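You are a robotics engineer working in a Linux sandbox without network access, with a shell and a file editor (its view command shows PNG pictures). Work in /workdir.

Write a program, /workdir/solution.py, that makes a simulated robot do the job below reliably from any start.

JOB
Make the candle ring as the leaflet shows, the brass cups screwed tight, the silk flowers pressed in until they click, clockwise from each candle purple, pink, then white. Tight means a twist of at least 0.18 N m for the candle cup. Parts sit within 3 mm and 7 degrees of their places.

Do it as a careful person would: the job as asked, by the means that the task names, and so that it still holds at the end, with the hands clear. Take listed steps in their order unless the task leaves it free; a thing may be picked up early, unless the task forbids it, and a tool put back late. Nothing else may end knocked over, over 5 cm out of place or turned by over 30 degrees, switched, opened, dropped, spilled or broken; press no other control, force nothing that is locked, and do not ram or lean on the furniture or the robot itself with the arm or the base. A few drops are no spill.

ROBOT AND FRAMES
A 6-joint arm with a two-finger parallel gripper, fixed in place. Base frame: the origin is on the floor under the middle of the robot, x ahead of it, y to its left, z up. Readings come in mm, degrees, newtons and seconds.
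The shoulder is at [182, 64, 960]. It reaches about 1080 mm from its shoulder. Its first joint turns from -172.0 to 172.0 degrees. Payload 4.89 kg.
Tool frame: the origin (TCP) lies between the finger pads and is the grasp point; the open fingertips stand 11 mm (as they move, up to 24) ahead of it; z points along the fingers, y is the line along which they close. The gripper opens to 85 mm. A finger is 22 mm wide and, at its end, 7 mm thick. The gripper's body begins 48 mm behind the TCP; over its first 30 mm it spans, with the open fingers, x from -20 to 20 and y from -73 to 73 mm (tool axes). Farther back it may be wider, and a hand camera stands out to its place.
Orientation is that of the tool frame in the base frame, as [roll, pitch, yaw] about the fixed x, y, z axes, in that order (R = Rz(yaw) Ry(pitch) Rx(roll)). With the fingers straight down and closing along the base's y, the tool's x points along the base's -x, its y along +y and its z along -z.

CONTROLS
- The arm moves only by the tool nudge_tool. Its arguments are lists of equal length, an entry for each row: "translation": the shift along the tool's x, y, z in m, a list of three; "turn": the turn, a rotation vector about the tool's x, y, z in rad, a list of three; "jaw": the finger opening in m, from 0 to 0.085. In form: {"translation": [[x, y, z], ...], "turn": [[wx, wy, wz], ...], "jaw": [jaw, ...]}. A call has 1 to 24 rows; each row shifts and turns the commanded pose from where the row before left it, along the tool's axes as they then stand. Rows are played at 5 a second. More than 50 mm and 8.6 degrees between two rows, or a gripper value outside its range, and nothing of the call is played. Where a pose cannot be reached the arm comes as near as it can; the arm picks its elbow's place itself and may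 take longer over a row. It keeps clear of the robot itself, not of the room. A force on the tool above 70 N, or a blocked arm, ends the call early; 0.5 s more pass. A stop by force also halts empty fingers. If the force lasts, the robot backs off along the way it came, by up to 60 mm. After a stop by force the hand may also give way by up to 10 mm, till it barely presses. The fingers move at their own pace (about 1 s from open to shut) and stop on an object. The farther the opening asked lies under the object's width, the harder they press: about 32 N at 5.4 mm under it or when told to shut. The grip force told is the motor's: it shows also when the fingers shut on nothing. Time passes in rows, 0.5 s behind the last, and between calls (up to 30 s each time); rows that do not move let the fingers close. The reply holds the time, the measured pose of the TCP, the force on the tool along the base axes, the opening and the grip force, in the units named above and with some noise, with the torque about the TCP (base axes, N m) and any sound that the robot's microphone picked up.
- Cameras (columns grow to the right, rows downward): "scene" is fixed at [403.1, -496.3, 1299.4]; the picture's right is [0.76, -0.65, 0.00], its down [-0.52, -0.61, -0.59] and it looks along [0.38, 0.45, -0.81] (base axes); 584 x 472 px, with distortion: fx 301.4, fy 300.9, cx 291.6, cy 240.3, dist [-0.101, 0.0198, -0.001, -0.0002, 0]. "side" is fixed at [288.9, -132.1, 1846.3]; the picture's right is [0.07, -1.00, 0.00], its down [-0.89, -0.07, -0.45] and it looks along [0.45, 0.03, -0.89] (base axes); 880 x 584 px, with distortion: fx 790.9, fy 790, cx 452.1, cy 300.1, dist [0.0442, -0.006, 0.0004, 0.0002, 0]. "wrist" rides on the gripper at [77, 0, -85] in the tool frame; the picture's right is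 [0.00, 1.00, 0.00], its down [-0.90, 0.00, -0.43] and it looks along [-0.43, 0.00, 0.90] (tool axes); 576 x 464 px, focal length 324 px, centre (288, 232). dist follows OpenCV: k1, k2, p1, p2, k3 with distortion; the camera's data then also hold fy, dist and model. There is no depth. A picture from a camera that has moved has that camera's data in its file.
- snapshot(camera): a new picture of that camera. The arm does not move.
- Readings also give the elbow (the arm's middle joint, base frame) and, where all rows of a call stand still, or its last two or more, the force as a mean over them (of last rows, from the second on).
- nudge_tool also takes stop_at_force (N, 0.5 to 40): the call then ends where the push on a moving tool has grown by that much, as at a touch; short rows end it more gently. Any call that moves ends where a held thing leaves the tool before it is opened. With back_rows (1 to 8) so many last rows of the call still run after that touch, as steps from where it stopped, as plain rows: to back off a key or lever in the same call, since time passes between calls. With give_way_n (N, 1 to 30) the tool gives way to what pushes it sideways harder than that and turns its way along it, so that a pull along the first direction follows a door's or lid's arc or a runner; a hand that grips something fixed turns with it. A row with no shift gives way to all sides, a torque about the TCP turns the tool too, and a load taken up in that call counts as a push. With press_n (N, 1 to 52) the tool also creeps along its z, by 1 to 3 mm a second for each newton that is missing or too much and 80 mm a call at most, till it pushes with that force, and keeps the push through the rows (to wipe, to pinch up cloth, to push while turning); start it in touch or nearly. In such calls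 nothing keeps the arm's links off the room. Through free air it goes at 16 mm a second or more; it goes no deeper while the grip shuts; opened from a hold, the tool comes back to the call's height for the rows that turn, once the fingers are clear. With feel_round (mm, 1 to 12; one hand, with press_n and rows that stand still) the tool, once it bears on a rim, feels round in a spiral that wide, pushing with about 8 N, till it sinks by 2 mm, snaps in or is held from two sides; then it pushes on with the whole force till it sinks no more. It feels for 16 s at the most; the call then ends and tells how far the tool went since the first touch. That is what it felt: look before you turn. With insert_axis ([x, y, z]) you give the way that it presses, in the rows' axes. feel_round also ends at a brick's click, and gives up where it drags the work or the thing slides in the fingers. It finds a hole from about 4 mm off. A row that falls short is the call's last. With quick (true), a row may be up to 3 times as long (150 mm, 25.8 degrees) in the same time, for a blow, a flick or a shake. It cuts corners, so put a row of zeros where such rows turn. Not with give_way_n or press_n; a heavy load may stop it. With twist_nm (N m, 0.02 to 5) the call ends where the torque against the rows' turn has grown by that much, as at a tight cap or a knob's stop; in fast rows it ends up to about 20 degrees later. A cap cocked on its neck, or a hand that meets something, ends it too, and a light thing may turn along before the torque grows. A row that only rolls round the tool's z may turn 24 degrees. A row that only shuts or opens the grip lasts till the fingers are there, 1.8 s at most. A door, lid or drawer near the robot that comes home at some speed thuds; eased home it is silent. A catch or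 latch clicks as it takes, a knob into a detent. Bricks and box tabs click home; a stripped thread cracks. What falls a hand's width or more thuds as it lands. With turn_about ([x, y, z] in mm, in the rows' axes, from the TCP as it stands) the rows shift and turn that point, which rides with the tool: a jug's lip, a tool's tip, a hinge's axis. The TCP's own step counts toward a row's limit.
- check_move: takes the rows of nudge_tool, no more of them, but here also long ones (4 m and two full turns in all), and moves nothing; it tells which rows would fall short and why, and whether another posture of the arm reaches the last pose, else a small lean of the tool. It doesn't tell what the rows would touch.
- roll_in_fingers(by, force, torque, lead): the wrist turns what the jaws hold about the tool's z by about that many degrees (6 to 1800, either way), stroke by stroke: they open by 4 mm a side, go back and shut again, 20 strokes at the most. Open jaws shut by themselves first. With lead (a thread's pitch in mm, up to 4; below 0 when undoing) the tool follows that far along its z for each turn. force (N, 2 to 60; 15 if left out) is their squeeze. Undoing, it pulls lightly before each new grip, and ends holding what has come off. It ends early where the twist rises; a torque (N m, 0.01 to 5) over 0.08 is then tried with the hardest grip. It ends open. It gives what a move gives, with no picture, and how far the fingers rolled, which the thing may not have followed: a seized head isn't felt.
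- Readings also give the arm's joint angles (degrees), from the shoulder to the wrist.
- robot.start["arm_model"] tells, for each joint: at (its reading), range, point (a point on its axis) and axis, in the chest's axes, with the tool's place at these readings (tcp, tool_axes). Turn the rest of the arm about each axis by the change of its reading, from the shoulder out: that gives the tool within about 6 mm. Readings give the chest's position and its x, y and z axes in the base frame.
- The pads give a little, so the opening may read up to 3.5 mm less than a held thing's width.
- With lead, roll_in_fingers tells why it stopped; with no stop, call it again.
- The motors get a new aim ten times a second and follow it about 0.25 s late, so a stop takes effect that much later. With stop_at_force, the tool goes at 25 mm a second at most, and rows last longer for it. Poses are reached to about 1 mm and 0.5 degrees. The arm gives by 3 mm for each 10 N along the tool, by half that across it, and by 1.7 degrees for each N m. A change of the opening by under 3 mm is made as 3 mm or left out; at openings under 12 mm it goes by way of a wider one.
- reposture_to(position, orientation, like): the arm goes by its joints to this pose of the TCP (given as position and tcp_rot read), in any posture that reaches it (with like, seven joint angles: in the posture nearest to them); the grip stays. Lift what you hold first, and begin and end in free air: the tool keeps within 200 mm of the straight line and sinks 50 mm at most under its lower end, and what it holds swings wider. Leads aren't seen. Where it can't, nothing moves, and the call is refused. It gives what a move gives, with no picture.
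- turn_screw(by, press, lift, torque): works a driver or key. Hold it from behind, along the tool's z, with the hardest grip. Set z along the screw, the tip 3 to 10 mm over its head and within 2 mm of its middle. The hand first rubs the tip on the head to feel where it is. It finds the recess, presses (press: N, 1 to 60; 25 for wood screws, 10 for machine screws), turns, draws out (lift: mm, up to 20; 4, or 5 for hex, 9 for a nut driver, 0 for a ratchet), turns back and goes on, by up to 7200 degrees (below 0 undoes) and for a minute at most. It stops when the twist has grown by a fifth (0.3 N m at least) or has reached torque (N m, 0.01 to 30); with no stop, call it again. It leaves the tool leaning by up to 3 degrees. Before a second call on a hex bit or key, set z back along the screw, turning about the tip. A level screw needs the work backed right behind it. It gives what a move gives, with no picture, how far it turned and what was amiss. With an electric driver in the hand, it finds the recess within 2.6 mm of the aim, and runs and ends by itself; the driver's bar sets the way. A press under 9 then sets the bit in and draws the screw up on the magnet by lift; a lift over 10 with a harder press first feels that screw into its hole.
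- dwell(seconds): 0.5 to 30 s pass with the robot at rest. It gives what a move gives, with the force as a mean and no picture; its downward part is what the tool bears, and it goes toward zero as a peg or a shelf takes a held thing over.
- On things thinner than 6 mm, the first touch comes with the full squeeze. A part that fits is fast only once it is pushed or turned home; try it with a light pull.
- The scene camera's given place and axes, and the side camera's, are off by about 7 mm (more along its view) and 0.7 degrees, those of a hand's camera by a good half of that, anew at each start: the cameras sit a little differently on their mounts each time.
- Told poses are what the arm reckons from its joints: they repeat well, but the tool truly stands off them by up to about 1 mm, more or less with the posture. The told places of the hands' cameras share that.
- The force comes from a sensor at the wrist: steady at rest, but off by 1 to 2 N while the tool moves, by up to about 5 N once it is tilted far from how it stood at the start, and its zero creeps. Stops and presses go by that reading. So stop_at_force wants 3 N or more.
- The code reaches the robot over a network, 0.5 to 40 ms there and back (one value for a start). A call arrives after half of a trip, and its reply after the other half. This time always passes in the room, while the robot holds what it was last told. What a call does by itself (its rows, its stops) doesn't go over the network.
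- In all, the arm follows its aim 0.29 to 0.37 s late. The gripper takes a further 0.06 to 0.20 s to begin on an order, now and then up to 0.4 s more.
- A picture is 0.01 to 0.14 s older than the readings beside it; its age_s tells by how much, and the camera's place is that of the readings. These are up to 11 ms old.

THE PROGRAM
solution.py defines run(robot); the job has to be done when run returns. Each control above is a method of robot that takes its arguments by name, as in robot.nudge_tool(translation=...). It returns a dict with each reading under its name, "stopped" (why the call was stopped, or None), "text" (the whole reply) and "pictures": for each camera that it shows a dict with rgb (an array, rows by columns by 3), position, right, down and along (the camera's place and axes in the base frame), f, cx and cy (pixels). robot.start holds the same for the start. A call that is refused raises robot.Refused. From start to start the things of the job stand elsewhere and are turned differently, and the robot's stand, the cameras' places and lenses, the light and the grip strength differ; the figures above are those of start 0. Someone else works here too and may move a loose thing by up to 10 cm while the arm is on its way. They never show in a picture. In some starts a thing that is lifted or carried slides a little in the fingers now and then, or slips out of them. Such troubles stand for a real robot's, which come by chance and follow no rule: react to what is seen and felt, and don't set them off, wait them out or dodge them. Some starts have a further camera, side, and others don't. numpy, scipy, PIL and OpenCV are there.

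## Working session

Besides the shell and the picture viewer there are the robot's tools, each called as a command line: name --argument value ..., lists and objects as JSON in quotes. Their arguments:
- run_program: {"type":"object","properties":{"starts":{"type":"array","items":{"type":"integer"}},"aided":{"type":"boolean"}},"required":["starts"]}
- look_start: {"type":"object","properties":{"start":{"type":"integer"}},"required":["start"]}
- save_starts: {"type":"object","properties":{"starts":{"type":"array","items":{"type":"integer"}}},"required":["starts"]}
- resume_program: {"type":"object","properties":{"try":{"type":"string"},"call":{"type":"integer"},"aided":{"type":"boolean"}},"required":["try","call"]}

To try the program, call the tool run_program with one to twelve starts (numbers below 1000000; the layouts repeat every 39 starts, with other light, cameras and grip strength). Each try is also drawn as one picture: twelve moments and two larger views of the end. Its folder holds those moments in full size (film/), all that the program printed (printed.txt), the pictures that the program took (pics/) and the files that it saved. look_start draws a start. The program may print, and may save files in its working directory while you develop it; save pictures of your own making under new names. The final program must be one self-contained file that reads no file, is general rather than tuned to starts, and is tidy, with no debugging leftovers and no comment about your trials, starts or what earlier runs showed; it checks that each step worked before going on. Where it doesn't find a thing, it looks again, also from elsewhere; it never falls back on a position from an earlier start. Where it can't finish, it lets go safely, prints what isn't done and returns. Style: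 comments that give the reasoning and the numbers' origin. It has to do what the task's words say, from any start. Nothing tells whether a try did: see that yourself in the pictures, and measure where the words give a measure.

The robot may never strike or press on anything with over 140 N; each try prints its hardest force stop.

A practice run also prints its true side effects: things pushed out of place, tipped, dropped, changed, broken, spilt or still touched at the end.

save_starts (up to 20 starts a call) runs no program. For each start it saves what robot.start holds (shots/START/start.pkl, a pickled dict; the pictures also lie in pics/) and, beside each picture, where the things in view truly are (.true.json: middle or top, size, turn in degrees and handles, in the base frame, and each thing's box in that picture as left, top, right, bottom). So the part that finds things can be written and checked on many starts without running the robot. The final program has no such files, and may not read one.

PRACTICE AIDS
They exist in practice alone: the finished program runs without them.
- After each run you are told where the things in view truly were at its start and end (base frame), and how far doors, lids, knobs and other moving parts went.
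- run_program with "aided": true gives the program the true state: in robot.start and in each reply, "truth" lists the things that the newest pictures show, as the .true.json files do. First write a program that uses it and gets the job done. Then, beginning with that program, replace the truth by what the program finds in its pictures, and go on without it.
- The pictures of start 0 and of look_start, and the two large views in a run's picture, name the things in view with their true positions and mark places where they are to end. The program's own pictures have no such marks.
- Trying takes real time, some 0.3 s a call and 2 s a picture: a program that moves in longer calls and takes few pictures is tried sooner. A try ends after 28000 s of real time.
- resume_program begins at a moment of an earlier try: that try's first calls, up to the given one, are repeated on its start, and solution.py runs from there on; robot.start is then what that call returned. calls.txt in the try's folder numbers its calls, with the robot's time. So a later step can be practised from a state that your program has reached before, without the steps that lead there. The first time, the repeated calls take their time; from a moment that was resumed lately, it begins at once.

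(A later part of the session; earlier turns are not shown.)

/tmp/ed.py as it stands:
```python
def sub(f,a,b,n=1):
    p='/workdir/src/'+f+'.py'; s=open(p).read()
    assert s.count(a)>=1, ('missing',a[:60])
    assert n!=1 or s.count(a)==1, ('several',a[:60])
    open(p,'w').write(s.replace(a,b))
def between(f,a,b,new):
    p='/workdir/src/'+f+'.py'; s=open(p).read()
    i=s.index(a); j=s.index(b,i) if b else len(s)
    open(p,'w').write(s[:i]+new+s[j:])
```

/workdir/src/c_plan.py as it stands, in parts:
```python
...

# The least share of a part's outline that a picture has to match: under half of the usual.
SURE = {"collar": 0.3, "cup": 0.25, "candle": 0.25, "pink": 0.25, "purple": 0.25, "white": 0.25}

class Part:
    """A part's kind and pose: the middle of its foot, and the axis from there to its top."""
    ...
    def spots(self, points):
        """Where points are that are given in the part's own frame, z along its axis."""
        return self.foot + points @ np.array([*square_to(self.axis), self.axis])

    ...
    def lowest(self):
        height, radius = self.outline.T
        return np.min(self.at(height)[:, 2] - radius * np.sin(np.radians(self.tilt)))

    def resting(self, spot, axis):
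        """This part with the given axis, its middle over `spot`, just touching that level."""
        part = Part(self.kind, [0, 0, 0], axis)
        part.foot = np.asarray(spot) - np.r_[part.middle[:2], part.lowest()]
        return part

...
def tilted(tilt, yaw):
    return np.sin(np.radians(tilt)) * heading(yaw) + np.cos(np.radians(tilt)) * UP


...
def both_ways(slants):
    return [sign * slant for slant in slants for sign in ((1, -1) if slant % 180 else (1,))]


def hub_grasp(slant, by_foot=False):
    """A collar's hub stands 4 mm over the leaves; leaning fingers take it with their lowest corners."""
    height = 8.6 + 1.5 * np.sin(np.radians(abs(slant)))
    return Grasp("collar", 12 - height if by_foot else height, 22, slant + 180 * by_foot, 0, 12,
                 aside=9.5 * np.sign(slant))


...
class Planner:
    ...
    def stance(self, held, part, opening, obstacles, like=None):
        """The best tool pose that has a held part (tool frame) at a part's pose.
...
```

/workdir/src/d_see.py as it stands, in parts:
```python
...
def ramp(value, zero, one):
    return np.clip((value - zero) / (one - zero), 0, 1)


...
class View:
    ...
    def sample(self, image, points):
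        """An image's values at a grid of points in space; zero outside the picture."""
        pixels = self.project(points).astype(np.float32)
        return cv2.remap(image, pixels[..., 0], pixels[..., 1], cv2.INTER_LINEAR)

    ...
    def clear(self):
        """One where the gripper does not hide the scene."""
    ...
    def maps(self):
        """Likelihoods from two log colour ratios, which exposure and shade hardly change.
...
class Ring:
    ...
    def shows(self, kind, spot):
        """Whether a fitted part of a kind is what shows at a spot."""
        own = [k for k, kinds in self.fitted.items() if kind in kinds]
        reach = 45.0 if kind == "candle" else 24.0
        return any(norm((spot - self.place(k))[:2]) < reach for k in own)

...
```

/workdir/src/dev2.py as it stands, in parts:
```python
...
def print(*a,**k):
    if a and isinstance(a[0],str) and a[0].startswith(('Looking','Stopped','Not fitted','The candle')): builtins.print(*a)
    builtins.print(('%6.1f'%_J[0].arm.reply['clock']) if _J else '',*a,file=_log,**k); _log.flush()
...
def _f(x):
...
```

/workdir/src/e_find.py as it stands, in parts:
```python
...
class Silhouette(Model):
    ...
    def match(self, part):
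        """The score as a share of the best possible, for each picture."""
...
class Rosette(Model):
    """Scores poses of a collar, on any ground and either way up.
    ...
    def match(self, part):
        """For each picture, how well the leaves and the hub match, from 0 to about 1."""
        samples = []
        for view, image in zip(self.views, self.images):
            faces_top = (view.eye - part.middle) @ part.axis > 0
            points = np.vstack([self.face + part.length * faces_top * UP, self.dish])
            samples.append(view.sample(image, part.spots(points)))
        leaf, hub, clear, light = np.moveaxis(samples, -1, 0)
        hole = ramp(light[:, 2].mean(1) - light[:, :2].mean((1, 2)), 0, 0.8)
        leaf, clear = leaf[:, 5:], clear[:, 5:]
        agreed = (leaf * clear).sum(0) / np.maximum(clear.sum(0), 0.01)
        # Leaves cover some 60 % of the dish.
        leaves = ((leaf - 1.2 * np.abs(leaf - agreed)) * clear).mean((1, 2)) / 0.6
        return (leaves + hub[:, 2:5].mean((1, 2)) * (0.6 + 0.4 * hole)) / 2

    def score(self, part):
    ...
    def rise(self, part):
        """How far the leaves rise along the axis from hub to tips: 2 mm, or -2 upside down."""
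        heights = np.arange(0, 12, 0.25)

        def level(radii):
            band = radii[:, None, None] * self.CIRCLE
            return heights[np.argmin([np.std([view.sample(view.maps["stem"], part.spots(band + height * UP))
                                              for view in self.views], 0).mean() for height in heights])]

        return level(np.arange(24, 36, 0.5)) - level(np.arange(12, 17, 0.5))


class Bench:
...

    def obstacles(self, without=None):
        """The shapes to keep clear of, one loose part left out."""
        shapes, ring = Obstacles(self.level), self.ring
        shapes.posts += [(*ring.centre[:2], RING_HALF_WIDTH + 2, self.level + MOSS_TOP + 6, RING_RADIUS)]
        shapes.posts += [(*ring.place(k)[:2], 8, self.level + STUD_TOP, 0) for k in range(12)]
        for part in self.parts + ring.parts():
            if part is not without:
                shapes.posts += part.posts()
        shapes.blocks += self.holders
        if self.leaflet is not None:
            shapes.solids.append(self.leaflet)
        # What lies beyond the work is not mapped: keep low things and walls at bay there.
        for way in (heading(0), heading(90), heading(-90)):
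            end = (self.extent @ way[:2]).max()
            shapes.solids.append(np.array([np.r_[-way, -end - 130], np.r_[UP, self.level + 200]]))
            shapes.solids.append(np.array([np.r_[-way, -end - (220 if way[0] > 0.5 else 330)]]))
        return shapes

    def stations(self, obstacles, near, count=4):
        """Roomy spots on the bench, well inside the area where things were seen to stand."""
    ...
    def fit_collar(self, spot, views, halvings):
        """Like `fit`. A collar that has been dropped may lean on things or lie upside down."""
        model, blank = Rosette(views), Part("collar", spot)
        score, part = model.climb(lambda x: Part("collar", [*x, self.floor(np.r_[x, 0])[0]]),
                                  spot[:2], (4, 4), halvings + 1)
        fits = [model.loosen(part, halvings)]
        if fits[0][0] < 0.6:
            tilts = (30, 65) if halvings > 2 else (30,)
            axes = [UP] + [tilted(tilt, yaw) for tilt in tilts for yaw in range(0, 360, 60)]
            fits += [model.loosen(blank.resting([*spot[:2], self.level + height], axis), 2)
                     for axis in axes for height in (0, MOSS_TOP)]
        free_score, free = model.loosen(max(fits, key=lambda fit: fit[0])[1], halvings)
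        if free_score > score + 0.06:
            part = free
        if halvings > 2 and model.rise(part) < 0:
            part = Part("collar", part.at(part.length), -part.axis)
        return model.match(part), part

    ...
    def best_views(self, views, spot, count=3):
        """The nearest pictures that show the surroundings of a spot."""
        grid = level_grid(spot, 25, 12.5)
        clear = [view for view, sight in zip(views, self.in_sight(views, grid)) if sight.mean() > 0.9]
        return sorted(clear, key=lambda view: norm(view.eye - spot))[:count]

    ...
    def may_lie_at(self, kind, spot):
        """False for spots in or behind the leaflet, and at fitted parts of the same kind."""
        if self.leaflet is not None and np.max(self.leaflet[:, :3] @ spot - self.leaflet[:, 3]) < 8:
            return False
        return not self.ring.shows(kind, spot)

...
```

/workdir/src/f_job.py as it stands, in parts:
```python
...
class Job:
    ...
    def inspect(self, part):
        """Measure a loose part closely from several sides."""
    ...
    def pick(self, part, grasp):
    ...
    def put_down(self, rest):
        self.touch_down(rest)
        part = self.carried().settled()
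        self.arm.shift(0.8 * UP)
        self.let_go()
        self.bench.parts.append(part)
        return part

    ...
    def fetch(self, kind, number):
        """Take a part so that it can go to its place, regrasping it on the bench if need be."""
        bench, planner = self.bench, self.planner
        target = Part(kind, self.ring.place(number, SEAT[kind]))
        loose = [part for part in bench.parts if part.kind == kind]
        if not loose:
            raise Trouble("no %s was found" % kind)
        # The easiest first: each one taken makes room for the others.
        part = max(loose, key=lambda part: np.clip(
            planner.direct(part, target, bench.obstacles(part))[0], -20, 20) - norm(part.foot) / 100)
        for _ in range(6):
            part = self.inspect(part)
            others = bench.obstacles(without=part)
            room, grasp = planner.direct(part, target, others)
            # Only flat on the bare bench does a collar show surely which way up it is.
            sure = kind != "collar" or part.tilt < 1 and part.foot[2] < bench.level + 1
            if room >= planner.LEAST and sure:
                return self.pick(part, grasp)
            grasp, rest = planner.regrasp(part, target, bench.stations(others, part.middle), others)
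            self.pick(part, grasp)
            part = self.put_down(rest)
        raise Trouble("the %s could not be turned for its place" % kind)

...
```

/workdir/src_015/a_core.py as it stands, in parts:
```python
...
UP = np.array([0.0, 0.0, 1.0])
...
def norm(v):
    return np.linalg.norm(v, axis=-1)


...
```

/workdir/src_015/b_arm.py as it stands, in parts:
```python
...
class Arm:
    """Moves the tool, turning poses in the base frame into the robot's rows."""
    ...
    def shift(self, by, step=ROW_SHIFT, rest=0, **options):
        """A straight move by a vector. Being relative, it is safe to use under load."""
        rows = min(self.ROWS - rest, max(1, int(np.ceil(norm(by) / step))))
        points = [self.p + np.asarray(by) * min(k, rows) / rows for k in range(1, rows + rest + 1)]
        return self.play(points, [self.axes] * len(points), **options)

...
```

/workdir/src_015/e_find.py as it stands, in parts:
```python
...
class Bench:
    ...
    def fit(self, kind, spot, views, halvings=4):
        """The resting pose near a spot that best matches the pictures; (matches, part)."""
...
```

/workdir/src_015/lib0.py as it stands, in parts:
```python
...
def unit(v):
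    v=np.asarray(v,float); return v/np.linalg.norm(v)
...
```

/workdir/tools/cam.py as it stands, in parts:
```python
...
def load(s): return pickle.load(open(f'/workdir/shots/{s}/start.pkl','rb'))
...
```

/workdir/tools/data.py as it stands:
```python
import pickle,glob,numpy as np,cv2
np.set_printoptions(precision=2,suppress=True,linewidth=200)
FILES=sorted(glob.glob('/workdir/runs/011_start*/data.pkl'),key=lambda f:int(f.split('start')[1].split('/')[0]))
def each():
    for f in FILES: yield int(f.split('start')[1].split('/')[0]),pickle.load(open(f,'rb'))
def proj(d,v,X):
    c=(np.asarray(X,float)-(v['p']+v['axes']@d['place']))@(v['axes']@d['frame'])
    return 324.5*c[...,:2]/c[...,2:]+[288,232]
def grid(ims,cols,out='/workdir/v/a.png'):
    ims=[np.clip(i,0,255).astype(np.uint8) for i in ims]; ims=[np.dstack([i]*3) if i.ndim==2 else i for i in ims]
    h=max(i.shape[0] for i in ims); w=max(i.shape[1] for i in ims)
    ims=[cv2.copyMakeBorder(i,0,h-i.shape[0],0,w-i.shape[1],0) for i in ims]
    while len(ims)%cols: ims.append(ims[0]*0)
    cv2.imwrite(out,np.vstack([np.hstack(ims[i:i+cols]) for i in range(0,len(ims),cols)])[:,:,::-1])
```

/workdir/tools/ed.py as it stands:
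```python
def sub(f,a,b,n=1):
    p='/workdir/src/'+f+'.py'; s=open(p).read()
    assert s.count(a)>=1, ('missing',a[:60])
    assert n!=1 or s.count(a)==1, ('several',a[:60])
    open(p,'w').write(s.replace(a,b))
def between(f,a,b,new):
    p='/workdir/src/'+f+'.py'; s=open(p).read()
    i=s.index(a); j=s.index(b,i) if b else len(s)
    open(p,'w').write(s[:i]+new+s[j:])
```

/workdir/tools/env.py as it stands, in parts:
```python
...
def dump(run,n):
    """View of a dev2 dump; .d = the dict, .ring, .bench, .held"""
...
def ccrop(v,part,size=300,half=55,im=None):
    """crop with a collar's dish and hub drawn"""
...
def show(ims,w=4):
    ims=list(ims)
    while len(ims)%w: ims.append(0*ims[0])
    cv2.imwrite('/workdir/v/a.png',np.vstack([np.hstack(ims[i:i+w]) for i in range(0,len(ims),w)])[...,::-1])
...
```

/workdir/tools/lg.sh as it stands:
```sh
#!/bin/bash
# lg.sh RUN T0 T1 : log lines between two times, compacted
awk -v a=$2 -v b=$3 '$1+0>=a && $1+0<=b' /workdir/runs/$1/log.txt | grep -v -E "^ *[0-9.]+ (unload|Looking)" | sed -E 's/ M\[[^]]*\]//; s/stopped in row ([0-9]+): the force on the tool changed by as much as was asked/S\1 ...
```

View /workdir/v/a.png

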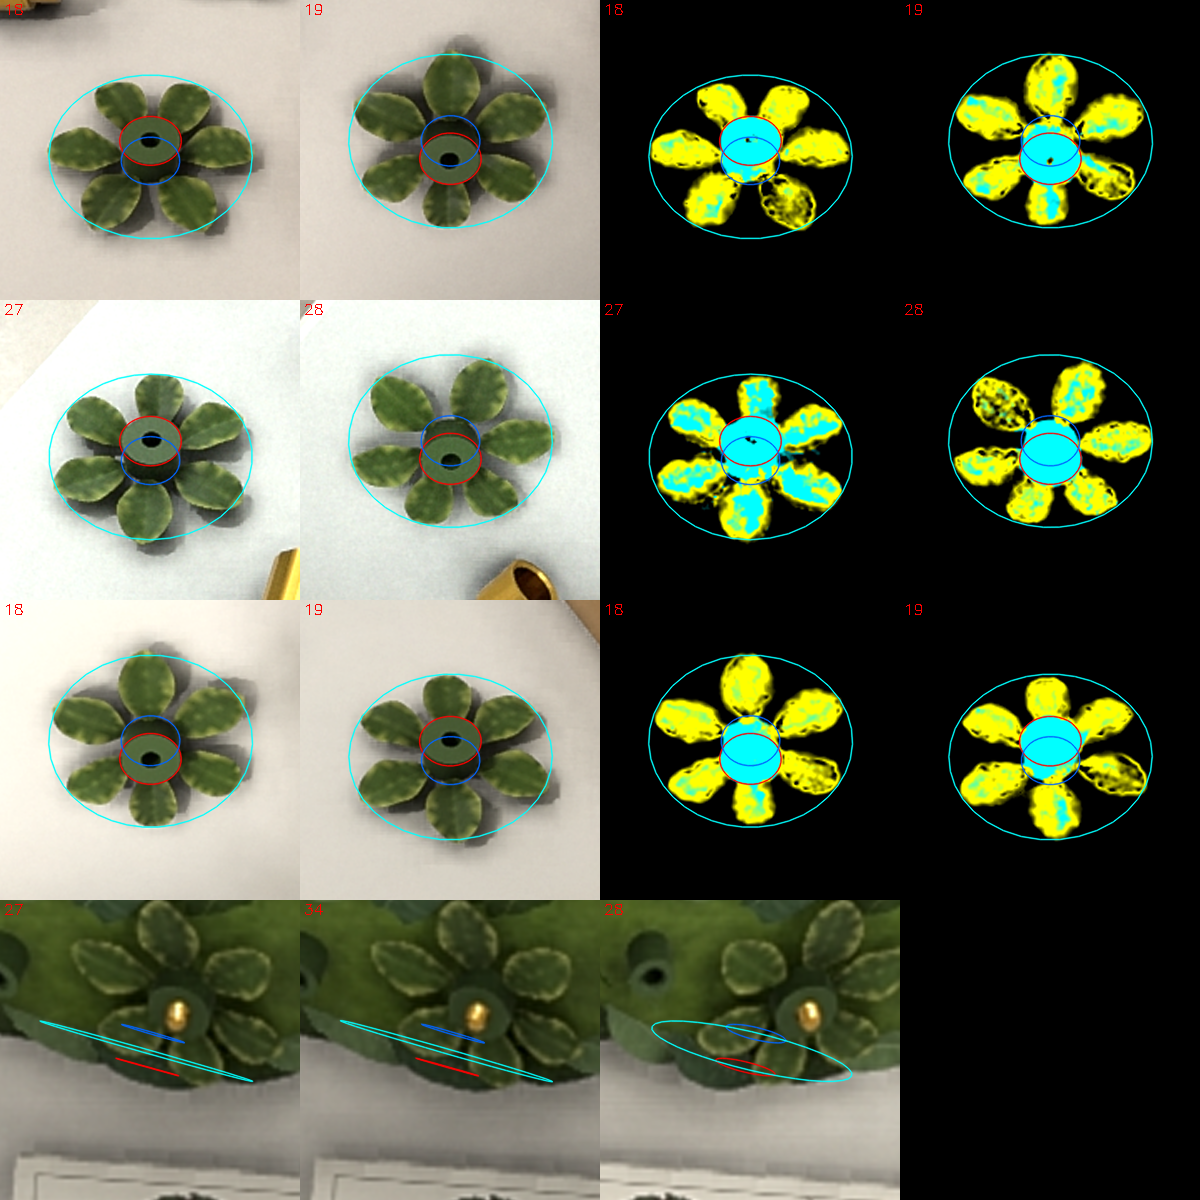

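```bash
cd /workdir && cat > /tmp/e.py <<'EOF'
exec(open('/workdir/tools/ed.py').read())
sub('e_find','''        samples = []
        for view, image in zip(self.views, self.images):
            faces_top = (view.eye - part.middle) @ part.axis > 0
            points = np.vstack([self.face + part.length * faces_top * UP, self.dish])
            samples.append(view.sample(image, part.spots(points)))
''','''        facing = unit([view.eye - part.middle for view in self.views]) @ part.axis
        samples = [view.sample(image, part.spots(np.vstack([self.face + part.length * top * UP, self.dish])))
                   for view, image, top in zip(self.views, self.images, facing > 0)]
''')
sub('e_find','''        # Leaves cover some 60 % of the dish.
''','''        # Leaves cover some 60 % of the dish. Seen edge-on, any green streak would match.
''')
sub('e_find','''        return (leaves + hub[:, 2:5].mean((1, 2)) * (0.6 + 0.4 * hole)) / 2
''','''        hub = hub[:, 2:5].mean((1, 2)) * (0.6 + 0.4 * hole)
        return (np.minimum(leaves, 1) + hub) / 2 * ramp(np.abs(facing), 0.1, 0.55)
''')
sub('e_find','''view.maps["stem"], part.spots(band''','''view.maps["green"], part.spots(band''')
sub('e_find','''"""How far the leaves rise along the axis from hub to tips: 2 mm, or -2 upside down."""''','''"""How far the leaves rise from hub to tips, over bare ground: 2 mm, or -2 upside down."""''')
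sub('e_find','''        if halvings > 2 and model.rise(part) < 0:
''','''        if part.axis[2] < 0 or halvings > 2 and self.bears(part) and model.rise(part) < 0:
''')
sub('e_find','''    def obstacles(self, without=None):''','''    def bears(self, collar):
        """Whether a collar lies flat on the bare bench; only there does it show which way up it is."""
        return abs(collar.axis[2]) > 0.999 and collar.lowest() < self.level + 1

    def obstacles(self, without=None):''')
sub('f_job','''            # Only flat on the bare bench does a collar show surely which way up it is.
            sure = kind != "collar" or part.tilt < 1 and part.foot[2] < bench.level + 1
            if room >= planner.LEAST and sure:
''','''            if room >= planner.LEAST and (kind != "collar" or bench.bears(part)):
''')
sub('d_see','''        reach = 45.0 if kind == "candle" else 24.0''','''        reach = 45.0 if kind == "candle" else 24.0''')
EOF
python3 /tmp/e.py && cat > /tmp/a.py <<'EOF'
exec(open('/workdir/tools/env.py').read())
data=pickle.load(open('/tmp/collars.pkl','rb'))
D=[([dump(run,n),dump(run,n+1)],Part('collar',f)) for run,n,f in data]
heights=np.arange(0,12,0.25)
def level(vs,p,radii):
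    band=radii[:,None,None]*Rosette.CIRCLE
    return heights[np.argmin([np.std([v.sample(v.maps['green'],p.spots(band+h*UP)) for v in vs],0).mean() for h in heights])]
for a,b in ((11,17),(12,17),(13,18),(14,19),(16,21),(22,30),(24,36),(28,37)):
    x=np.array([level(vs,p,np.arange(a,b,0.5)) for vs,p in D]); print(a,b,'%.2f %.2f'%(x.mean(),x.std()),x.min(),x.max())
print(np.array([Rosette(vs).rise(p) for vs,p in D]))
for run,ns in (('015_start49',range(22,36)),('015_start52',range(26,33)),('015_start43',range(2,9)),('015_start48',range(2,9))):
    vs=[dump(run,n) for n in ns]; last=dump(run,ns[-1]+6); b=last.bench
    for v in vs: v.camera=last.camera
    print(run,{k:x for k,x in b.ring.fitted.items() if x})
    for s in b.spots('collar',vs,b.ring.centre+[30,0,0],(310,660))[:8]:
        ch=b.best_views(vs,s)
        if ch and b.may_lie_at('collar',s):
            m,p=b.fit('collar',s,ch,halvings=2); print('  ',s,m,p.middle,'%.0f'%p.tilt)
EOF
python3 /tmp/a.py
```

```text
11 17 4.73 0.57 3.25 6.0
12 17 4.67 0.57 3.0 6.0
13 18 4.94 0.46 4.0 6.25
14 19 5.19 0.37 4.25 6.25
16 21 5.56 0.33 4.75 6.5
22 30 6.73 0.34 6.0 7.75
24 36 6.65 0.32 6.0 7.5
28 37 6.50 0.33 5.75 7.5
[1.75 2.25 2.5  1.75 3.75 2.25 2.5  2.   1.75 2.25 1.5  2.5  2.5  1.5  1.75 2.25 2.25 2.25 1.75 1.75 2.25 1.75 1.25 2.   2.5  1.75 2.5  1.75 2.   2.5  2.25 1.5  2.   1.75 1.75 1.5  2.5  2.   1.5
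 1.25 1.5  1.75 2.   1.5  2.25 1.5  1.5 ]
015_start49 {0: ['collar'], 4: ['collar']}
   [846.97 -96.93 745.7 ] [0.53 0.51 0.49] [816.97 -96.93 767.7 ] 0
   [634.47 398.07 745.7 ] [0.86 0.84 0.84] [630.47 394.07 745.7 ] 0
   [ 666.97 -169.43  767.7 ] [0.84 0.85 0.81] [ 667.97 -172.43  767.7 ] 4
   [ 576.97 -121.93  745.7 ] [0.38 0.34 0.47] [ 591.97 -100.93  774.43] 55
015_start52 {0: ['collar'], 4: ['collar']}
   [668.5  273.61 767.3 ] [0.71 0.59 0.64] [662.5  275.11 768.53] 62
015_start43 {}
   [615.1  270.47 746.  ] [0.68 0.82 0.67] [609.1  267.47 746.  ] 0
   [612.6  440.47 746.  ] [0.77 0.78] [610.6  449.47 746.  ] 0
   [577.6  165.47 746.  ] [0.82 0.75 0.71] [573.6  164.47 746.  ] 0
   [602.6  -89.53 746.  ] [0.33 0.23 0.27] [636.6  -60.53 768.  ] 0
015_start48 {}
   [526.21 483.38 745.5 ] [0.86 0.84] [519.21 482.38 745.5 ] 0
   [556.21 355.88 745.5 ] [0.81 0.74 0.77] [552.21 355.88 745.5 ] 0
   [878.71 238.38 745.5 ] [0.64 0.59 0.52] [879.71 248.38 745.5 ] 0
   [856.21 233.38 767.5 ] [0.64 0.59 0.52] [879.21 247.38 745.5 ] 0
   [536.21  33.38 745.5 ] [0.38 0.42 0.41] [543.71  58.88 772.73] 60
   [763.71 108.38 767.5 ] [0.27 0.25 0.29] [778.71 119.38 767.5 ] 0
   [646.21 175.88 767.5 ] [0.3  0.19 0.28] [653.21 176.88 767.5 ] 0
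```

```bash
cd /workdir && cat > /tmp/e.py <<'EOF'
exec(open('/workdir/tools/ed.py').read())
sub('e_find','''        leaves = ((leaf - 1.2 * np.abs(leaf - agreed)) * clear).mean((1, 2)) / 0.6
''','''        leaves = ((leaf - 1.2 * np.abs(leaf - agreed)) * clear).mean((1, 2))
        leaves /= 0.6 * np.maximum(clear.mean((1, 2)), 0.5)
''')
sub('c_plan','''SURE = {"collar": 0.3,''','''SURE = {"collar": 0.38,''')
sub('c_plan','''# The least share of a part's outline that a picture has to match: under half of the usual.''','''# The least share of a part that a picture has to match: about half of the usual.''')
EOF
python3 /tmp/e.py; cat > src/dev3.py <<'EOF'

# ---- practice harness: lets go of the carried part at random, to exercise the recovery
_D=dict(left=None,count={},rng=None,travel=False)
def _truth(job,kind):
    name=dict(collar='collar',cup='cup',candle='dinner',pink='rose',purple='chrys',white='carn')[kind]
    return [t.get('centre') for t in (job.arm.reply.get('truth') or []) if name in t['name']]
_pick=Job.pick
def _pick3(self,part,grasp):
    _D['left']=None
    _pick(self,part,grasp)
    if _D['rng'] is None: _D['rng']=np.random.default_rng(int(abs(self.ring.centre[0]*1000))+SEED)
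    key=self.todo[0]
    if part.kind in DROP and _D['count'].get(key,0)<MOST and _D['rng'].random()<CHANCE:
        _D['left']=int(_D['rng'].integers(2,ROWS)); _D['count'][key]=_D['count'].get(key,0)+1
Job.pick=_pick3
_travel=Arm.travel
def _travel3(self,*a,**k):
    _D['travel']=True
    try: return _travel(self,*a,**k)
    finally: _D['travel']=False
Arm.travel=_travel3
_play=Arm.play
def _play3(self,points,frames,**o):
    if self.load is None or not _D['travel'] or _D['left'] is None: return _play(self,points,frames,**o)
    k=_D['left']
    if k>len(points) and len(points)>=20:
        _D['left']-=len(points); return _play(self,points,frames,**o)
    if k>len(points) and _D['rng'].random()<0.5:
        _D['left']-=len(points); return _play(self,points,frames,**o)
    k=min(k,len(points)); _D['left']=None
    p,axes,shifts,turns=self.p,self.axes,[],[]
    for point,frame in list(zip(points,frames))[:k+2][:24]:
        shifts.append((axes.T@(point-p)/1000).tolist()); turns.append(Rotation.from_matrix(axes.T@frame).as_rotvec().tolist()); p,axes=point,frame
    wide=min(85,self.width+16)/1000
    self.take(self.robot.nudge_tool(translation=shifts,turn=turns,jaw=[0 if i<k-1 else wide for i in range(len(shifts))]))
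    self.jaw=wide*1000; _play(self,[self.p]*4,[self.axes]*4)
    print('DROPPED',_J[0].held.kind,'at',self.p); self.jaw=0.0
    r=_play(self,[self.p]*2,[self.axes]*2); r['stopped']='forced drop'; return r
Arm.play=_play3
_fp=Job.fit_part
def _fp3(self,kind,number):
    if kind==STOP: raise SystemExit
    if FLIP and not _D.get('flipped'):
        _D['flipped']=True
        bench,pl=self.bench,self.planner
        part=self.inspect(min([p for p in bench.parts if p.kind=='collar'],key=lambda p:norm(p.foot)))
        others=bench.obstacles(part); best=(-99,)
        for g in [hub_grasp(s) for s in both_ways((45,54))]:
            take=pl.stance(g.part,part,g.opening,others).room
            for spot in bench.stations(others,part.middle):
                for yaw in range(0,360,30):
                    rest=part.resting(spot,tilted(108,yaw)); st=pl.stance(g.part,rest,g.opening,others)
                    m=min(take,st.room,20)-20*abs(st.axes[2,1])
                    if m>best[0]: best=(m,g,rest)
        print('FLIP',_f(best))
        if best[0]>1:
            self.pick(part,best[1]); _D['left']=None; self.inspect(self.put_down(best[2]))
    return _fp(self,kind,number)
Job.fit_part=_fp3
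_run=run
def run(robot):
    try: _run(robot)
    except SystemExit: _J[0].arm.shift(60*UP); print('The candle test is over')
EOF
cat > /tmp/cfg.py <<'EOF'
DROP={'collar'}; CHANCE=0.7; MOST=2; ROWS=16; SEED=0; STOP='cup'; FLIP=True
EOF
./build.sh src/dev2.py src/dev3.py /tmp/cfg.py
```

```text
(no output)
```

run_program --starts '[43,45,48,50,56,46]' --aided true

```text
start 43: the program ran to its end; ended at 570 s after 301 calls; force stops 0; side effects: cr leaves0 on the floor; picture: runs/017_start43/film.png
truly, at the start (base frame, mm): moss ring middle [722.0, -57.0, 761.0], turned -90.0 degrees; leaf collar middle [573.0, 166.0, 746.0], turned -93.0 degrees; dinner candle middle [738.0, 331.0, 811.0], turned -92.0 degrees; leaf collar middle [610.0, 270.0, 746.0], turned -86.0 degrees; dinner candle middle [735.0, 251.0, 811.0], turned -92.0 degrees; leaf collar middle [613.0, 452.0, 746.0], turned 152.0 degrees; dinner candle middle [731.0, 171.0, 811.0], turned -92.0 degrees; candle cup middle [860.0, 143.0, 754.0], turned 79.0 degrees; candle cup middle [568.0, 354.0, 754.0], turned -177.0 degrees; candle cup middle [943.0, 186.0, 754.0], turned -60.0 degrees; silk chrysanthemum middle [550.0, -264.0, 767.0], turned -92.0 degrees; silk chrysanthemum middle [629.0, -349.0, 767.0], turned -92.0 degrees; silk chrysanthemum middle [640.0, -508.0, 761.0], turned -94.0 degrees; silk rose middle [548.0, -348.0, 777.0], turned -92.0 degrees; silk rose middle [551.0, -561.0, 771.0], turned -91.0 degrees; silk rose middle [715.0, -272.0, 777.0], turned -92.0 degrees
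truly, at the end (base frame, mm): moss ring middle [721.0, -57.0, 761.0], turned -90.0 degrees; leaf collar middle [252.0, 555.0, 6.0], turned 174.0 degrees; dinner candle middle [738.0, 331.0, 811.0], turned -92.0 degrees; leaf collar middle [610.0, 279.0, 746.0], turned -80.0 degrees; dinner candle middle [735.0, 251.0, 811.0], turned -92.0 degrees; leaf collar middle [613.0, 452.0, 746.0], turned 152.0 degrees; dinner candle middle [731.0, 171.0, 811.0], turned -92.0 degrees; candle cup middle [860.0, 143.0, 754.0], turned 79.0 degrees; candle cup middle [568.0, 354.0, 754.0], turned -177.0 degrees; candle cup middle [943.0, 186.0, 754.0], turned -60.0 degrees; silk chrysanthemum middle [550.0, -264.0, 767.0], turned -92.0 degrees; silk chrysanthemum middle [629.0, -349.0, 767.0], turned -92.0 degrees; silk chrysanthemum middle [640.0, -508.0, 761.0], turned -94.0 degrees; silk rose middle [548.0, -348.0, 777.0], turned -92.0 degrees; silk rose middle [551.0, -561.0, 771.0], turned -91.0 degrees; silk rose middle [715.0, -272.0, 777.0], turned -92.0 degrees
Looking again: the collar is not where it was.
Looking again: the fingers did not close on the collar.
Looking again: the fingers did not close on the collar.
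Looking again: the fingers did not close on the collar.
Looking again: a move was cut short: forced drop.
Looking again: the collar is not where it was.
Looking again: the fingers did not close on the collar.
Stopped: a step failed 7 times.
Not fitted: collar at place 0, collar at place 4, collar at place 8, cup at place 0, cup at place 4, cup at place 8, pink at place 2, pink at place 6, pink at place 10, purple at place 1, purple at place 5, purple at place 9, white at place 3, white at place 7, white at place 11, candle at place 0, candle at place 4, candle at place 8

start 45: the program ran to its end; ended at 982 s after 548 calls; force stops 1, the hardest at 70 N; side effects: none; picture: runs/017_start45/film.png
truly, at the start (base frame, mm): moss ring middle [659.0, -102.0, 761.0], turned -91.0 degrees; leaf collar middle [544.0, 103.0, 746.0], turned -94.0 degrees; dinner candle middle [692.0, 292.0, 811.0], turned -89.0 degrees; leaf collar middle [521.0, 240.0, 746.0], turned -91.0 degrees; dinner candle middle [692.0, 212.0, 811.0], turned -89.0 degrees; leaf collar middle [609.0, 391.0, 746.0], turned 145.0 degrees; dinner candle middle [693.0, 132.0, 811.0], turned -89.0 degrees; candle cup middle [812.0, 245.0, 754.0], turned 79.0 degrees; candle cup middle [620.0, 106.0, 754.0], turned -118.0 degrees; candle cup middle [622.0, 212.0, 754.0], turned -114.0 degrees; silk chrysanthemum middle [522.0, -322.0, 767.0], turned -90.0 degrees; silk chrysanthemum middle [782.0, -350.0, 761.0], turned 97.0 degrees; silk chrysanthemum middle [686.0, -486.0, 767.0], turned -90.0 degrees; silk rose middle [522.0, -406.0, 777.0], turned -90.0 degrees; silk rose middle [789.0, -526.0, 771.0], turned 84.0 degrees; silk rose middle [840.0, -433.0, 771.0],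 turned 94.0 degrees
truly, at the end (base frame, mm): moss ring middle [655.0, -103.0, 761.0], turned -92.0 degrees; leaf collar middle [592.0, -200.0, 768.0], turned -23.0 degrees; dinner candle middle [692.0, 292.0, 811.0], turned -89.0 degrees; leaf collar middle [769.0, -106.0, 768.0], turned -98.0 degrees; dinner candle middle [692.0, 212.0, 811.0], turned -89.0 degrees; leaf collar middle [599.0, -2.0, 768.0], turned -106.0 degrees; dinner candle middle [693.0, 132.0, 811.0], turned -89.0 degrees; candle cup middle [812.0, 245.0, 754.0], turned 79.0 degrees; candle cup middle [620.0, 106.0, 754.0], turned -118.0 degrees; candle cup middle [625.0, 210.0, 754.0], turned -24.0 degrees; silk chrysanthemum middle [522.0, -322.0, 767.0], turned -90.0 degrees; silk chrysanthemum middle [782.0, -350.0, 761.0], turned 97.0 degrees; silk chrysanthemum middle [686.0, -486.0, 767.0], turned -90.0 degrees; silk rose middle [522.0, -406.0, 777.0], turned -90.0 degrees; silk rose middle [789.0, -526.0, 771.0], turned 84.0 degrees; silk rose middle [840.0, -433.0, 771.0], turned 94.0 degrees
Looking again: a move was cut short: forced drop.
Looking again: a move was cut short: forced drop.
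Looking again: the collar is not in the fingers as meant.
Looking again: a move was cut short: forced drop.
Looking again: the collar is not where it was.
Looking again: a move was cut short: forced drop.
Looking again: a move was cut short: forced drop.
Looking again: the collar is not where it was.
Looking again: the fingers did not close on the collar.
The candle test is over

start 48: the program ran to its end; ended at 702 s after 345 calls; force stops 0; side effects: none; picture: runs/017_start48/film.png
truly, at the start (base frame, mm): moss ring middle [656.0, 63.0, 761.0], turned -89.0 degrees; leaf collar middle [881.0, 248.0, 746.0], turned 171.0 degrees; dinner candle middle [671.0, 459.0, 811.0], turned -90.0 degrees; leaf collar middle [553.0, 356.0, 746.0], turned -88.0 degrees; dinner candle middle [671.0, 379.0, 811.0], turned -90.0 degrees; leaf collar middle [519.0, 483.0, 746.0], turned -120.0 degrees; dinner candle middle [671.0, 299.0, 811.0], turned -90.0 degrees; candle cup middle [623.0, 580.0, 754.0], turned 179.0 degrees; candle cup middle [549.0, 263.0, 754.0], turned 166.0 degrees; candle cup middle [756.0, 403.0, 754.0], turned -87.0 degrees; silk chrysanthemum middle [522.0, -172.0, 767.0], turned -90.0 degrees; silk chrysanthemum middle [800.0, -425.0, 761.0], turned -128.0 degrees; silk chrysanthemum middle [726.0, -163.0, 761.0], turned -44.0 degrees; silk rose middle [522.0, -256.0, 777.0], turned -90.0 degrees; silk rose middle [583.0, -472.0, 771.0], turned 173.0 degrees; silk rose middle [803.0, -253.0, 771.0], turned -18.0 degrees
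truly, at the end (base frame, mm): moss ring middle [656.0, 63.0, 761.0], turned -89.0 degrees; leaf collar middle [594.0, 161.0, 768.0], turned 164.0 degrees; dinner candle middle [671.0, 459.0, 811.0], turned -90.0 degrees; leaf collar middle [599.0, -37.0, 768.0], turned -8.0 degrees; dinner candle middle [671.0, 379.0, 811.0], turned -90.0 degrees; leaf collar middle [769.0, 66.0, 768.0], turned -158.0 degrees; dinner candle middle [671.0, 299.0, 811.0], turned -90.0 degrees; candle cup middle [623.0, 580.0, 754.0], turned 179.0 degrees; candle cup middle [549.0, 263.0, 754.0], turned 166.0 degrees; candle cup middle [756.0, 403.0, 754.0], turned -87.0 degrees; silk chrysanthemum middle [522.0, -172.0, 767.0], turned -90.0 degrees; silk chrysanthemum middle [800.0, -425.0, 761.0], turned -128.0 degrees; silk chrysanthemum middle [726.0, -163.0, 761.0], turned -44.0 degrees; silk rose middle [522.0, -256.0, 777.0], turned -90.0 degrees; silk rose middle [583.0, -472.0, 771.0], turned 173.0 degrees; silk rose middle [803.0, -253.0, 771.0], turned -18.0 degrees
Looking again: the collar is not where it was.
Looking again: the fingers did not close on the collar.
Looking again: a move was cut short: forced drop.
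Looking again: a move was cut short: stopped in row 4: the held thing left the tool; the commanded pose is now the measured one.
The candle test is over

start 50: the program ran to its end; ended at 750 s after 420 calls; force stops 0; side effects: none; picture: runs/017_start50/film.png
truly, at the start (base frame, mm): moss ring middle [739.0, -161.0, 761.0], turned -94.0 degrees; leaf collar middle [613.0, 59.0, 746.0], turned -83.0 degrees; dinner candle middle [782.0, 246.0, 811.0], turned -85.0 degrees; leaf collar middle [751.0, 380.0, 746.0], turned 159.0 degrees; dinner candle middle [789.0, 166.0, 811.0], turned -85.0 degrees; leaf collar middle [680.0, 269.0, 746.0], turned -76.0 degrees; dinner candle middle [796.0, 86.0, 811.0], turned -85.0 degrees; candle cup middle [705.0, 79.0, 758.0], turned -93.0 degrees; candle cup middle [939.0, 150.0, 754.0], turned 2.0 degrees; candle cup middle [647.0, 369.0, 754.0], turned -17.0 degrees; silk chrysanthemum middle [865.0, -393.0, 761.0], turned 155.0 degrees; silk chrysanthemum middle [703.0, -455.0, 767.0], turned -90.0 degrees; silk chrysanthemum middle [785.0, -537.0, 767.0], turned -90.0 degrees; silk rose middle [622.0, -456.0, 777.0], turned -90.0 degrees; silk rose middle [704.0, -538.0, 777.0], turned -90.0 degrees; silk rose middle [979.0, -524.0, 771.0], turned 24.0 degrees
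truly, at the end (base frame, mm): moss ring middle [735.0, -163.0, 761.0], turned -92.0 degrees; leaf collar middle [848.0, -169.0, 768.0], turned -135.0 degrees; dinner candle middle [782.0, 246.0, 811.0], turned -85.0 degrees; leaf collar middle [680.0, -61.0, 768.0], turned 44.0 degrees; dinner candle middle [789.0, 166.0, 811.0], turned -85.0 degrees; leaf collar middle [672.0, -260.0, 768.0], turned -154.0 degrees; dinner candle middle [796.0, 86.0, 811.0], turned -85.0 degrees; candle cup middle [705.0, 80.0, 758.0], turned -93.0 degrees; candle cup middle [939.0, 150.0, 754.0], turned 2.0 degrees; candle cup middle [647.0, 369.0, 754.0], turned -17.0 degrees; silk chrysanthemum middle [865.0, -393.0, 761.0], turned 155.0 degrees; silk chrysanthemum middle [703.0, -455.0, 767.0], turned -90.0 degrees; silk chrysanthemum middle [785.0, -537.0, 767.0], turned -90.0 degrees; silk rose middle [622.0, -456.0, 777.0], turned -90.0 degrees; silk rose middle [704.0, -538.0, 777.0], turned -90.0 degrees; silk rose middle [979.0, -524.0, 771.0], turned 24.0 degrees
Looking again: the collar is not where it was.
Looking again: a move was cut short: forced drop.
Looking again: the fingers did not close on the collar.
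Looking again: a move was cut short: forced drop.
Looking again: a move was cut short: forced drop.
Looking again: a move was cut short: forced drop.
Looking again: a move was cut short: forced drop.
The candle test is over

start 56: the program ran to its end; ended at 543 s after 299 calls; force stops 0; side effects: none; picture: runs/017_start56/film.png
truly, at the start (base frame, mm): moss ring middle [704.0, 50.0, 761.0], turned -90.0 degrees; leaf collar middle [949.0, 352.0, 746.0], turned -148.0 degrees; dinner candle middle [718.0, 430.0, 811.0], turned -81.0 degrees; leaf collar middle [597.0, 332.0, 746.0], turned -110.0 degrees; dinner candle middle [731.0, 351.0, 811.0], turned -81.0 degrees; leaf collar middle [570.0, 582.0, 746.0], turned -171.0 degrees; dinner candle middle [744.0, 272.0, 811.0], turned -81.0 degrees; candle cup middle [538.0, 467.0, 754.0], turned 90.0 degrees; candle cup middle [640.0, 455.0, 754.0], turned -114.0 degrees; candle cup middle [648.0, 540.0, 754.0], turned -100.0 degrees; silk chrysanthemum middle [558.0, -160.0, 767.0], turned -96.0 degrees; silk chrysanthemum middle [612.0, -444.0, 761.0], turned 30.0 degrees; silk chrysanthemum middle [770.0, -464.0, 761.0], turned -140.0 degrees; silk rose middle [550.0, -243.0, 777.0], turned -96.0 degrees; silk rose middle [817.0, -249.0, 771.0], turned 89.0 degrees; silk rose middle [836.0, -169.0, 771.0], turned 152.0 degrees
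truly, at the end (base frame, mm): moss ring middle [704.0, 50.0, 761.0], turned -90.0 degrees; leaf collar middle [934.0, 321.0, 746.0], turned -135.0 degrees; dinner candle middle [718.0, 430.0, 811.0], turned -81.0 degrees; leaf collar middle [621.0, 241.0, 746.0], turned -171.0 degrees; dinner candle middle [731.0, 351.0, 811.0], turned -81.0 degrees; leaf collar middle [570.0, 582.0, 746.0], turned -171.0 degrees; dinner candle middle [744.0, 272.0, 811.0], turned -81.0 degrees; candle cup middle [538.0, 467.0, 754.0], turned 90.0 degrees; candle cup middle [640.0, 455.0, 754.0], turned -114.0 degrees; candle cup middle [648.0, 540.0, 754.0], turned -100.0 degrees; silk chrysanthemum middle [558.0, -160.0, 767.0], turned -96.0 degrees; silk chrysanthemum middle [612.0, -444.0, 761.0], turned 30.0 degrees; silk chrysanthemum middle [770.0, -464.0, 761.0], turned -140.0 degrees; silk rose middle [550.0, -243.0, 777.0], turned -96.0 degrees; silk rose middle [817.0, -249.0, 771.0], turned 89.0 degrees; silk rose middle [836.0, -169.0, 771.0], turned 152.0 degrees
Looking again: the fingers did not close on the collar.
Looking again: the fingers did not close on the collar.
Looking again: the fingers did not close on the collar.
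Looking again: a move was cut short: forced drop.
Looking again: the fingers did not close on the collar.
Looking again: the fingers did not close on the collar.
Looking again: the fingers did not close on the collar.
Stopped: a step failed 7 times.
Not fitted: collar at place 0, collar at place 4, collar at place 8, cup at place 0, cup at place 4, cup at place 8, pink at place 2, pink at place 6, pink at place 10, purple at place 1, purple at place 5, purple at place 9, white at place 3, white at place 7, white at place 11, candle at place 0, candle at place 4, candle at place 8

start 46: the program ran to its end; ended at 767 s after 387 calls; force stops 0; side effects: none; picture: runs/017_start46/film.png
truly, at the start (base frame, mm): moss ring middle [798.0, 40.0, 761.0], turned -88.0 degrees; leaf collar middle [678.0, 250.0, 746.0], turned -90.0 degrees; dinner candle middle [843.0, 440.0, 811.0], turned -90.0 degrees; leaf collar middle [682.0, 355.0, 746.0], turned 64.0 degrees; dinner candle middle [843.0, 360.0, 811.0], turned -90.0 degrees; leaf collar middle [946.0, 412.0, 746.0], turned -177.0 degrees; dinner candle middle [843.0, 280.0, 811.0], turned -90.0 degrees; candle cup middle [653.0, 498.0, 754.0], turned -139.0 degrees; candle cup middle [777.0, 350.0, 754.0], turned 152.0 degrees; candle cup middle [1034.0, 274.0, 754.0], turned -65.0 degrees; silk chrysanthemum middle [653.0, -177.0, 767.0], turned -92.0 degrees; silk chrysanthemum middle [733.0, -261.0, 767.0], turned -92.0 degrees; silk chrysanthemum middle [895.0, -343.0, 761.0], turned 120.0 degrees; silk rose middle [651.0, -260.0, 777.0], turned -92.0 degrees; silk rose middle [841.0, -458.0, 771.0], turned 39.0 degrees; silk rose middle [942.0, -255.0, 771.0], turned -71.0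 degrees
truly, at the end (base frame, mm): 
Looking again: the fingers did not close on the collar.
Looking again: a move was cut short: forced drop.
Looking again: a move was cut short: forced drop.
Looking again: the collar is not where it was.
Looking again: no room to take the collar.
Looking again: no room to take the collar.
Looking again: no room to take the collar.
Looking again: no room to take the collar.
Looking again: no room to take the collar.
Looking again: no room to take the collar.
Looking again: no room to take the collar.
Stopped: a step failed 7 times.
Not fitted: collar at place 8, cup at place 0, cup at place 4, cup at place 8, pink at place 2, pink at place 6, pink at place 10, purple at place 1, purple at place 5, purple at place 9, white at place 3, white at place 7, white at place 11, candle at place 0, candle at place 4, candle at place 8
```

```bash
cd /workdir && for s in 43 56; do echo == $s; tools/lg.sh 017_start$s 60 600 150 | grep -E "FLIP|DROP|rise|inspect|pick|put_down|touch|regrasp|heard" | grep -v "^ *[0-9.]* ! fit" | head -34; done
```

```text
== 43
 80.0 rise (<collar [574.1 166.4 740. ] t0.0 y0>) -> 1.75 
 80.0 inspect (<collar [573.6 166.4 740. ] t0.0 y0>) -> <collar [574.1 166.4 740. ] t0.0 y0> V15 
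 80.0 FLIP (7.47 <G sl45 w22> <collar [618. 158. 774.5] t108.0 y120>)
 98.7 pick (<collar [574.1 166.4 740. ] t0.0 y0> <G sl45 w22>) w20.3 held <collar [16.5 0. 30.7] t134.9 y-180> 
 110.2 touch ([ -0. -0. -48.] 3 2.00) -> True [599.2 188.2 775.3] F[2.0, -2.1, -0.4] w20.3 ['S17'] 
 114.0 put_down (<collar [618. 158. 774.5] t108.0 y120>) -> <collar [625.6 142.4 753.2] t180.0 y-180> 
 124.8 rise (<collar [610.6 157.9 740. ] t0.0 y0>) -> 0.00 
 124.8 ! inspect (<collar [625.6 142.4 753.2] t180.0 y-180>) the collar is not where it was
 168.1 rise (<collar [597.3 181.9 740. ] t0.0 y0>) -> -2.75 
 168.1 inspect (<collar [596.6 181.7 740. ] t0.0 y0>) -> <collar [597.3 181.9 752. ] t180.0 y-180> V29 
 168.1 regrasp (<collar [597.3 181.9 752. ] t180.0 y-180> <collar [835.1 -55.8 762. ] t0.0 y0> ([615.09 163.15 740. ] [720.09 -61.85 740. ] [645.09 35
 190.5 ! pick (<collar [597.3 181.9 752. ] t180.0 y-180> <G sl-135 w22>) the fingers did not close on the collar
 234.2 rise (<collar [599.9 192.6 740. ] t0.0 y0>) -> -3.00 
 234.2 inspect (<collar [599.7 192.1 740. ] t0.0 y0>) -> <collar [599.9 192.6 752. ] t180.0 y-180> V40 
 234.2 regrasp (<collar [599.9 192.6 752. ] t180.0 y-180> <collar [834.7 -56.3 762. ] t0.0 y0> ([614.66 162.62 740. ] [719.66 -62.38 740. ] [644.66 35
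 257.2 ! pick (<collar [599.9 192.6 752. ] t180.0 y-180> <G sl-135 w22>) the fingers did not close on the collar
 302.3 rise (<collar [607.4 200.5 740. ] t0.0 y0>) -> -3.00 
 302.3 inspect (<collar [607.6 200.2 740. ] t0.0 y0>) -> <collar [607.4 200.5 752. ] t180.0 y-180> V51 
 302.3 regrasp (<collar [607.4 200.5 752. ] t180.0 y-180> <collar [835.1 -55.6 762. ] t0.0 y0> ([615.14 163.22 740. ] [720.14 -61.78 740. ] [645.14 35
 327.2 ! pick (<collar [607.4 200.5 752. ] t180.0 y-180> <G sl-135 w22>) the fingers did not close on the collar
 375.7 rise (<collar [620.9 208.3 740. ] t0.0 y0>) -> -2.75 
 375.7 inspect (<collar [620.4 208. 740. ] t0.0 y0>) -> <collar [620.9 208.3 752. ] t180.0 y-180> V62 
 375.7 regrasp (<collar [620.9 208.3 752. ] t180.0 y-180> <collar [835.4 -55.7 762. ] t0.0 y0> ([600.38 148.05 740. ] [720.38 -61.95 740. ] [645.38 35
 393.8 pick (<collar [620.9 208.3 752. ] t180.0 y-180> <G sl-135 w22>) w20.3 held <collar [ 7.6 -0. 22.9] t44.9 y0> 
 397.4 reply [ 428.7 311.4 1035.1] F[-0.5, 0.9, 0.5] w36.5 ['heard: thud, thud, thud']
 398.9 DROPPED collar at [ 429. 311.2 1035.1]
 400.6 ! put_down (<collar [645.4 213.8 771.1] t72.0 y-90>) a move was cut short: forced drop
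 472.2 ! inspect (<collar [614.3 -58.4 768. ] t51.7 y-177>) the collar is not where it was
 542.9 inspect (<collar [614.1 -58.2 768.1] t52.8 y-175>) -> <collar [600.1 -53.1 765.6] t39.5 y-41> V97 [2.0s]
 542.9 regrasp (<collar [600.1 -53.1 765.6] t39.5 y-41> <collar [835.3 -56. 762. ] t0.0 y0> ([615.32 162.87 740. ] [720.32 -62.13 740. ] [ 555.32 -182
 567.3 ! pick (<collar [600.1 -53.1 765.6] t39.5 y-41> <G sl-54 w22>) the fingers did not close on the collar
== 56
 86.9 rise (<collar [596.5 332.2 739.5] t0.0 y0>) -> 2.00 
 86.9 inspect (<collar [596.3 332.4 739.5] t0.0 y0>) -> <collar [596.5 332.2 739.5] t0.0 y0> V15 
 86.9 FLIP (7.47 <G sl45 w22> <collar [585.6 250. 774. ] t108.0 y120>)
 102.6 pick (<collar [596.5 332.2 739.5] t0.0 y0> <G sl45 w22>) w20.7 held <collar [16.7 -0. 31.1] t135.0 y180> 
 112.7 touch ([ -0. -0. -48.] 3 2.00) -> True [567.6 280.9 776.3] F[-2.7, -1.6, 0.9] w20.7 ['S16'] 
 116.4 put_down (<collar [585.6 250. 774. ] t108.0 y120>) -> <collar [594. 234.8 754.5] t180.0 y-180> 
 126.5 rise (<collar [567.5 257.3 739.5] t0.0 y0>) -> -2.50 
 126.5 inspect (<collar [594. 234.8 754.5] t180.0 y-180>) -> <collar [567.5 257.3 751.5] t180.0 y-180> V19 
 144.7 rise (<collar [948.8 352.2 739.5] t0.0 y0>) -> 2.00 
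 144.7 inspect (<collar [948.8 352.4 739.5] t0.0 y0>) -> <collar [948.8 352.2 739.5] t0.0 y0> V22 
 164.7 ! pick (<collar [948.8 352.2 739.5] t0.0 y0> <G sl14 w22>) the fingers did not close on the collar
 205.5 rise (<collar [567.6 257.6 739.5] t0.0 y0>) -> -2.50 
 205.5 inspect (<collar [567.1 258.3 739.5] t0.0 y0>) -> <collar [567.6 257.6 751.5] t180.0 y-180> V33 
 205.5 regrasp (<collar [567.6 257.6 751.5] t180.0 y-180> <collar [817.6 49.6 761.5] t0.0 y0> ([597.62 284.81 739.5 ] [597.62 359.81 739.5 ] [702.62 4
 227.5 ! pick (<collar [567.6 257.6 751.5] t180.0 y-180> <G sl-135 w22>) the fingers did not close on the collar
 268.2 rise (<collar [581.6 248.2 739.5] t0.0 y0>) -> -2.50 
 268.2 inspect (<collar [581.6 248.7 739.5] t0.0 y0>) -> <collar [581.6 248.2 751.5] t180.0 y-180> V44 
 268.2 regrasp (<collar [581.6 248.2 751.5] t180.0 y-180> <collar [817.6 49.8 761.5] t0.0 y0> ([597.58 270.16 739.5 ] [597.58 345.16 739.5 ] [702.58 4
 289.9 ! pick (<collar [581.6 248.2 751.5] t180.0 y-180> <G sl-135 w22>) the fingers did not close on the collar
 331.4 rise (<collar [592.8 241.5 739.5] t0.0 y0>) -> -2.50 
 331.4 inspect (<collar [592.3 241.5 739.5] t0.0 y0>) -> <collar [592.8 241.5 751.5] t180.0 y-180> V55 
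 331.4 regrasp (<collar [592.8 241.5 751.5] t180.0 y-180> <collar [817.8 49.2 761.5] t0.0 y0> ([597.83 269.54 739.5 ] [597.83 344.54 739.5 ] [702.83 4
 347.6 pick (<collar [592.8 241.5 751.5] t180.0 y-180> <G sl-135 w22>) w20.4 held <collar [ 8.6 -0. 23.7] t44.8 y0> 
 351.9 DROPPED collar at [591.2 247.3 852.4]
 353.5 ! put_down (<collar [550. 199.5 770.6] t72.0 y-60>) a move was cut short: forced drop
 395.7 rise (<collar [606.5 268. 739.5] t0.0 y0>) -> -2.50 
 395.7 inspect (<collar [606.3 268.2 739.5] t0.0 y0>) -> <collar [606.5 268. 751.5] t180.0 y-180> V66 
 395.7 regrasp (<collar [606.5 268. 751.5] t180.0 y-180> <collar [817.8 49.8 761.5] t0.0 y0> ([597.76 285.23 739.5 ] [597.76 360.23 739.5 ] [702.76 45
 409.4 touch ([ 2.77 -21.03 -21.21] 4 5.00) -> True [604.1 280.6 772.4] F[-2.0, -0.4, 1.7] w33.9 ['S6'] 
 418.5 ! pick (<collar [606.5 268. 751.5] t180.0 y-180> <G sl-135 w22>) the fingers did not close on the collar
 460.6 rise (<collar [609.1 258.3 739.5] t0.0 y0>) -> -2.50 
 460.6 inspect (<collar [608.8 258.3 739.5] t0.0 y0>) -> <collar [609.1 258.3 751.5] t180.0 y-180> V77 
 460.6 regrasp (<collar [609.1 258.3 751.5] t180.0 y-180> <collar [817.8 49.4 761.5] t0.0 y0> ([612.81 284.8 739.5 ] [597.81 359.8 739.5 ] [702.81 44.
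 480.3 ! pick (<collar [609.1 258.3 751.5] t180.0 y-180> <G sl-135 w22>) the fingers did not close on the collar
```

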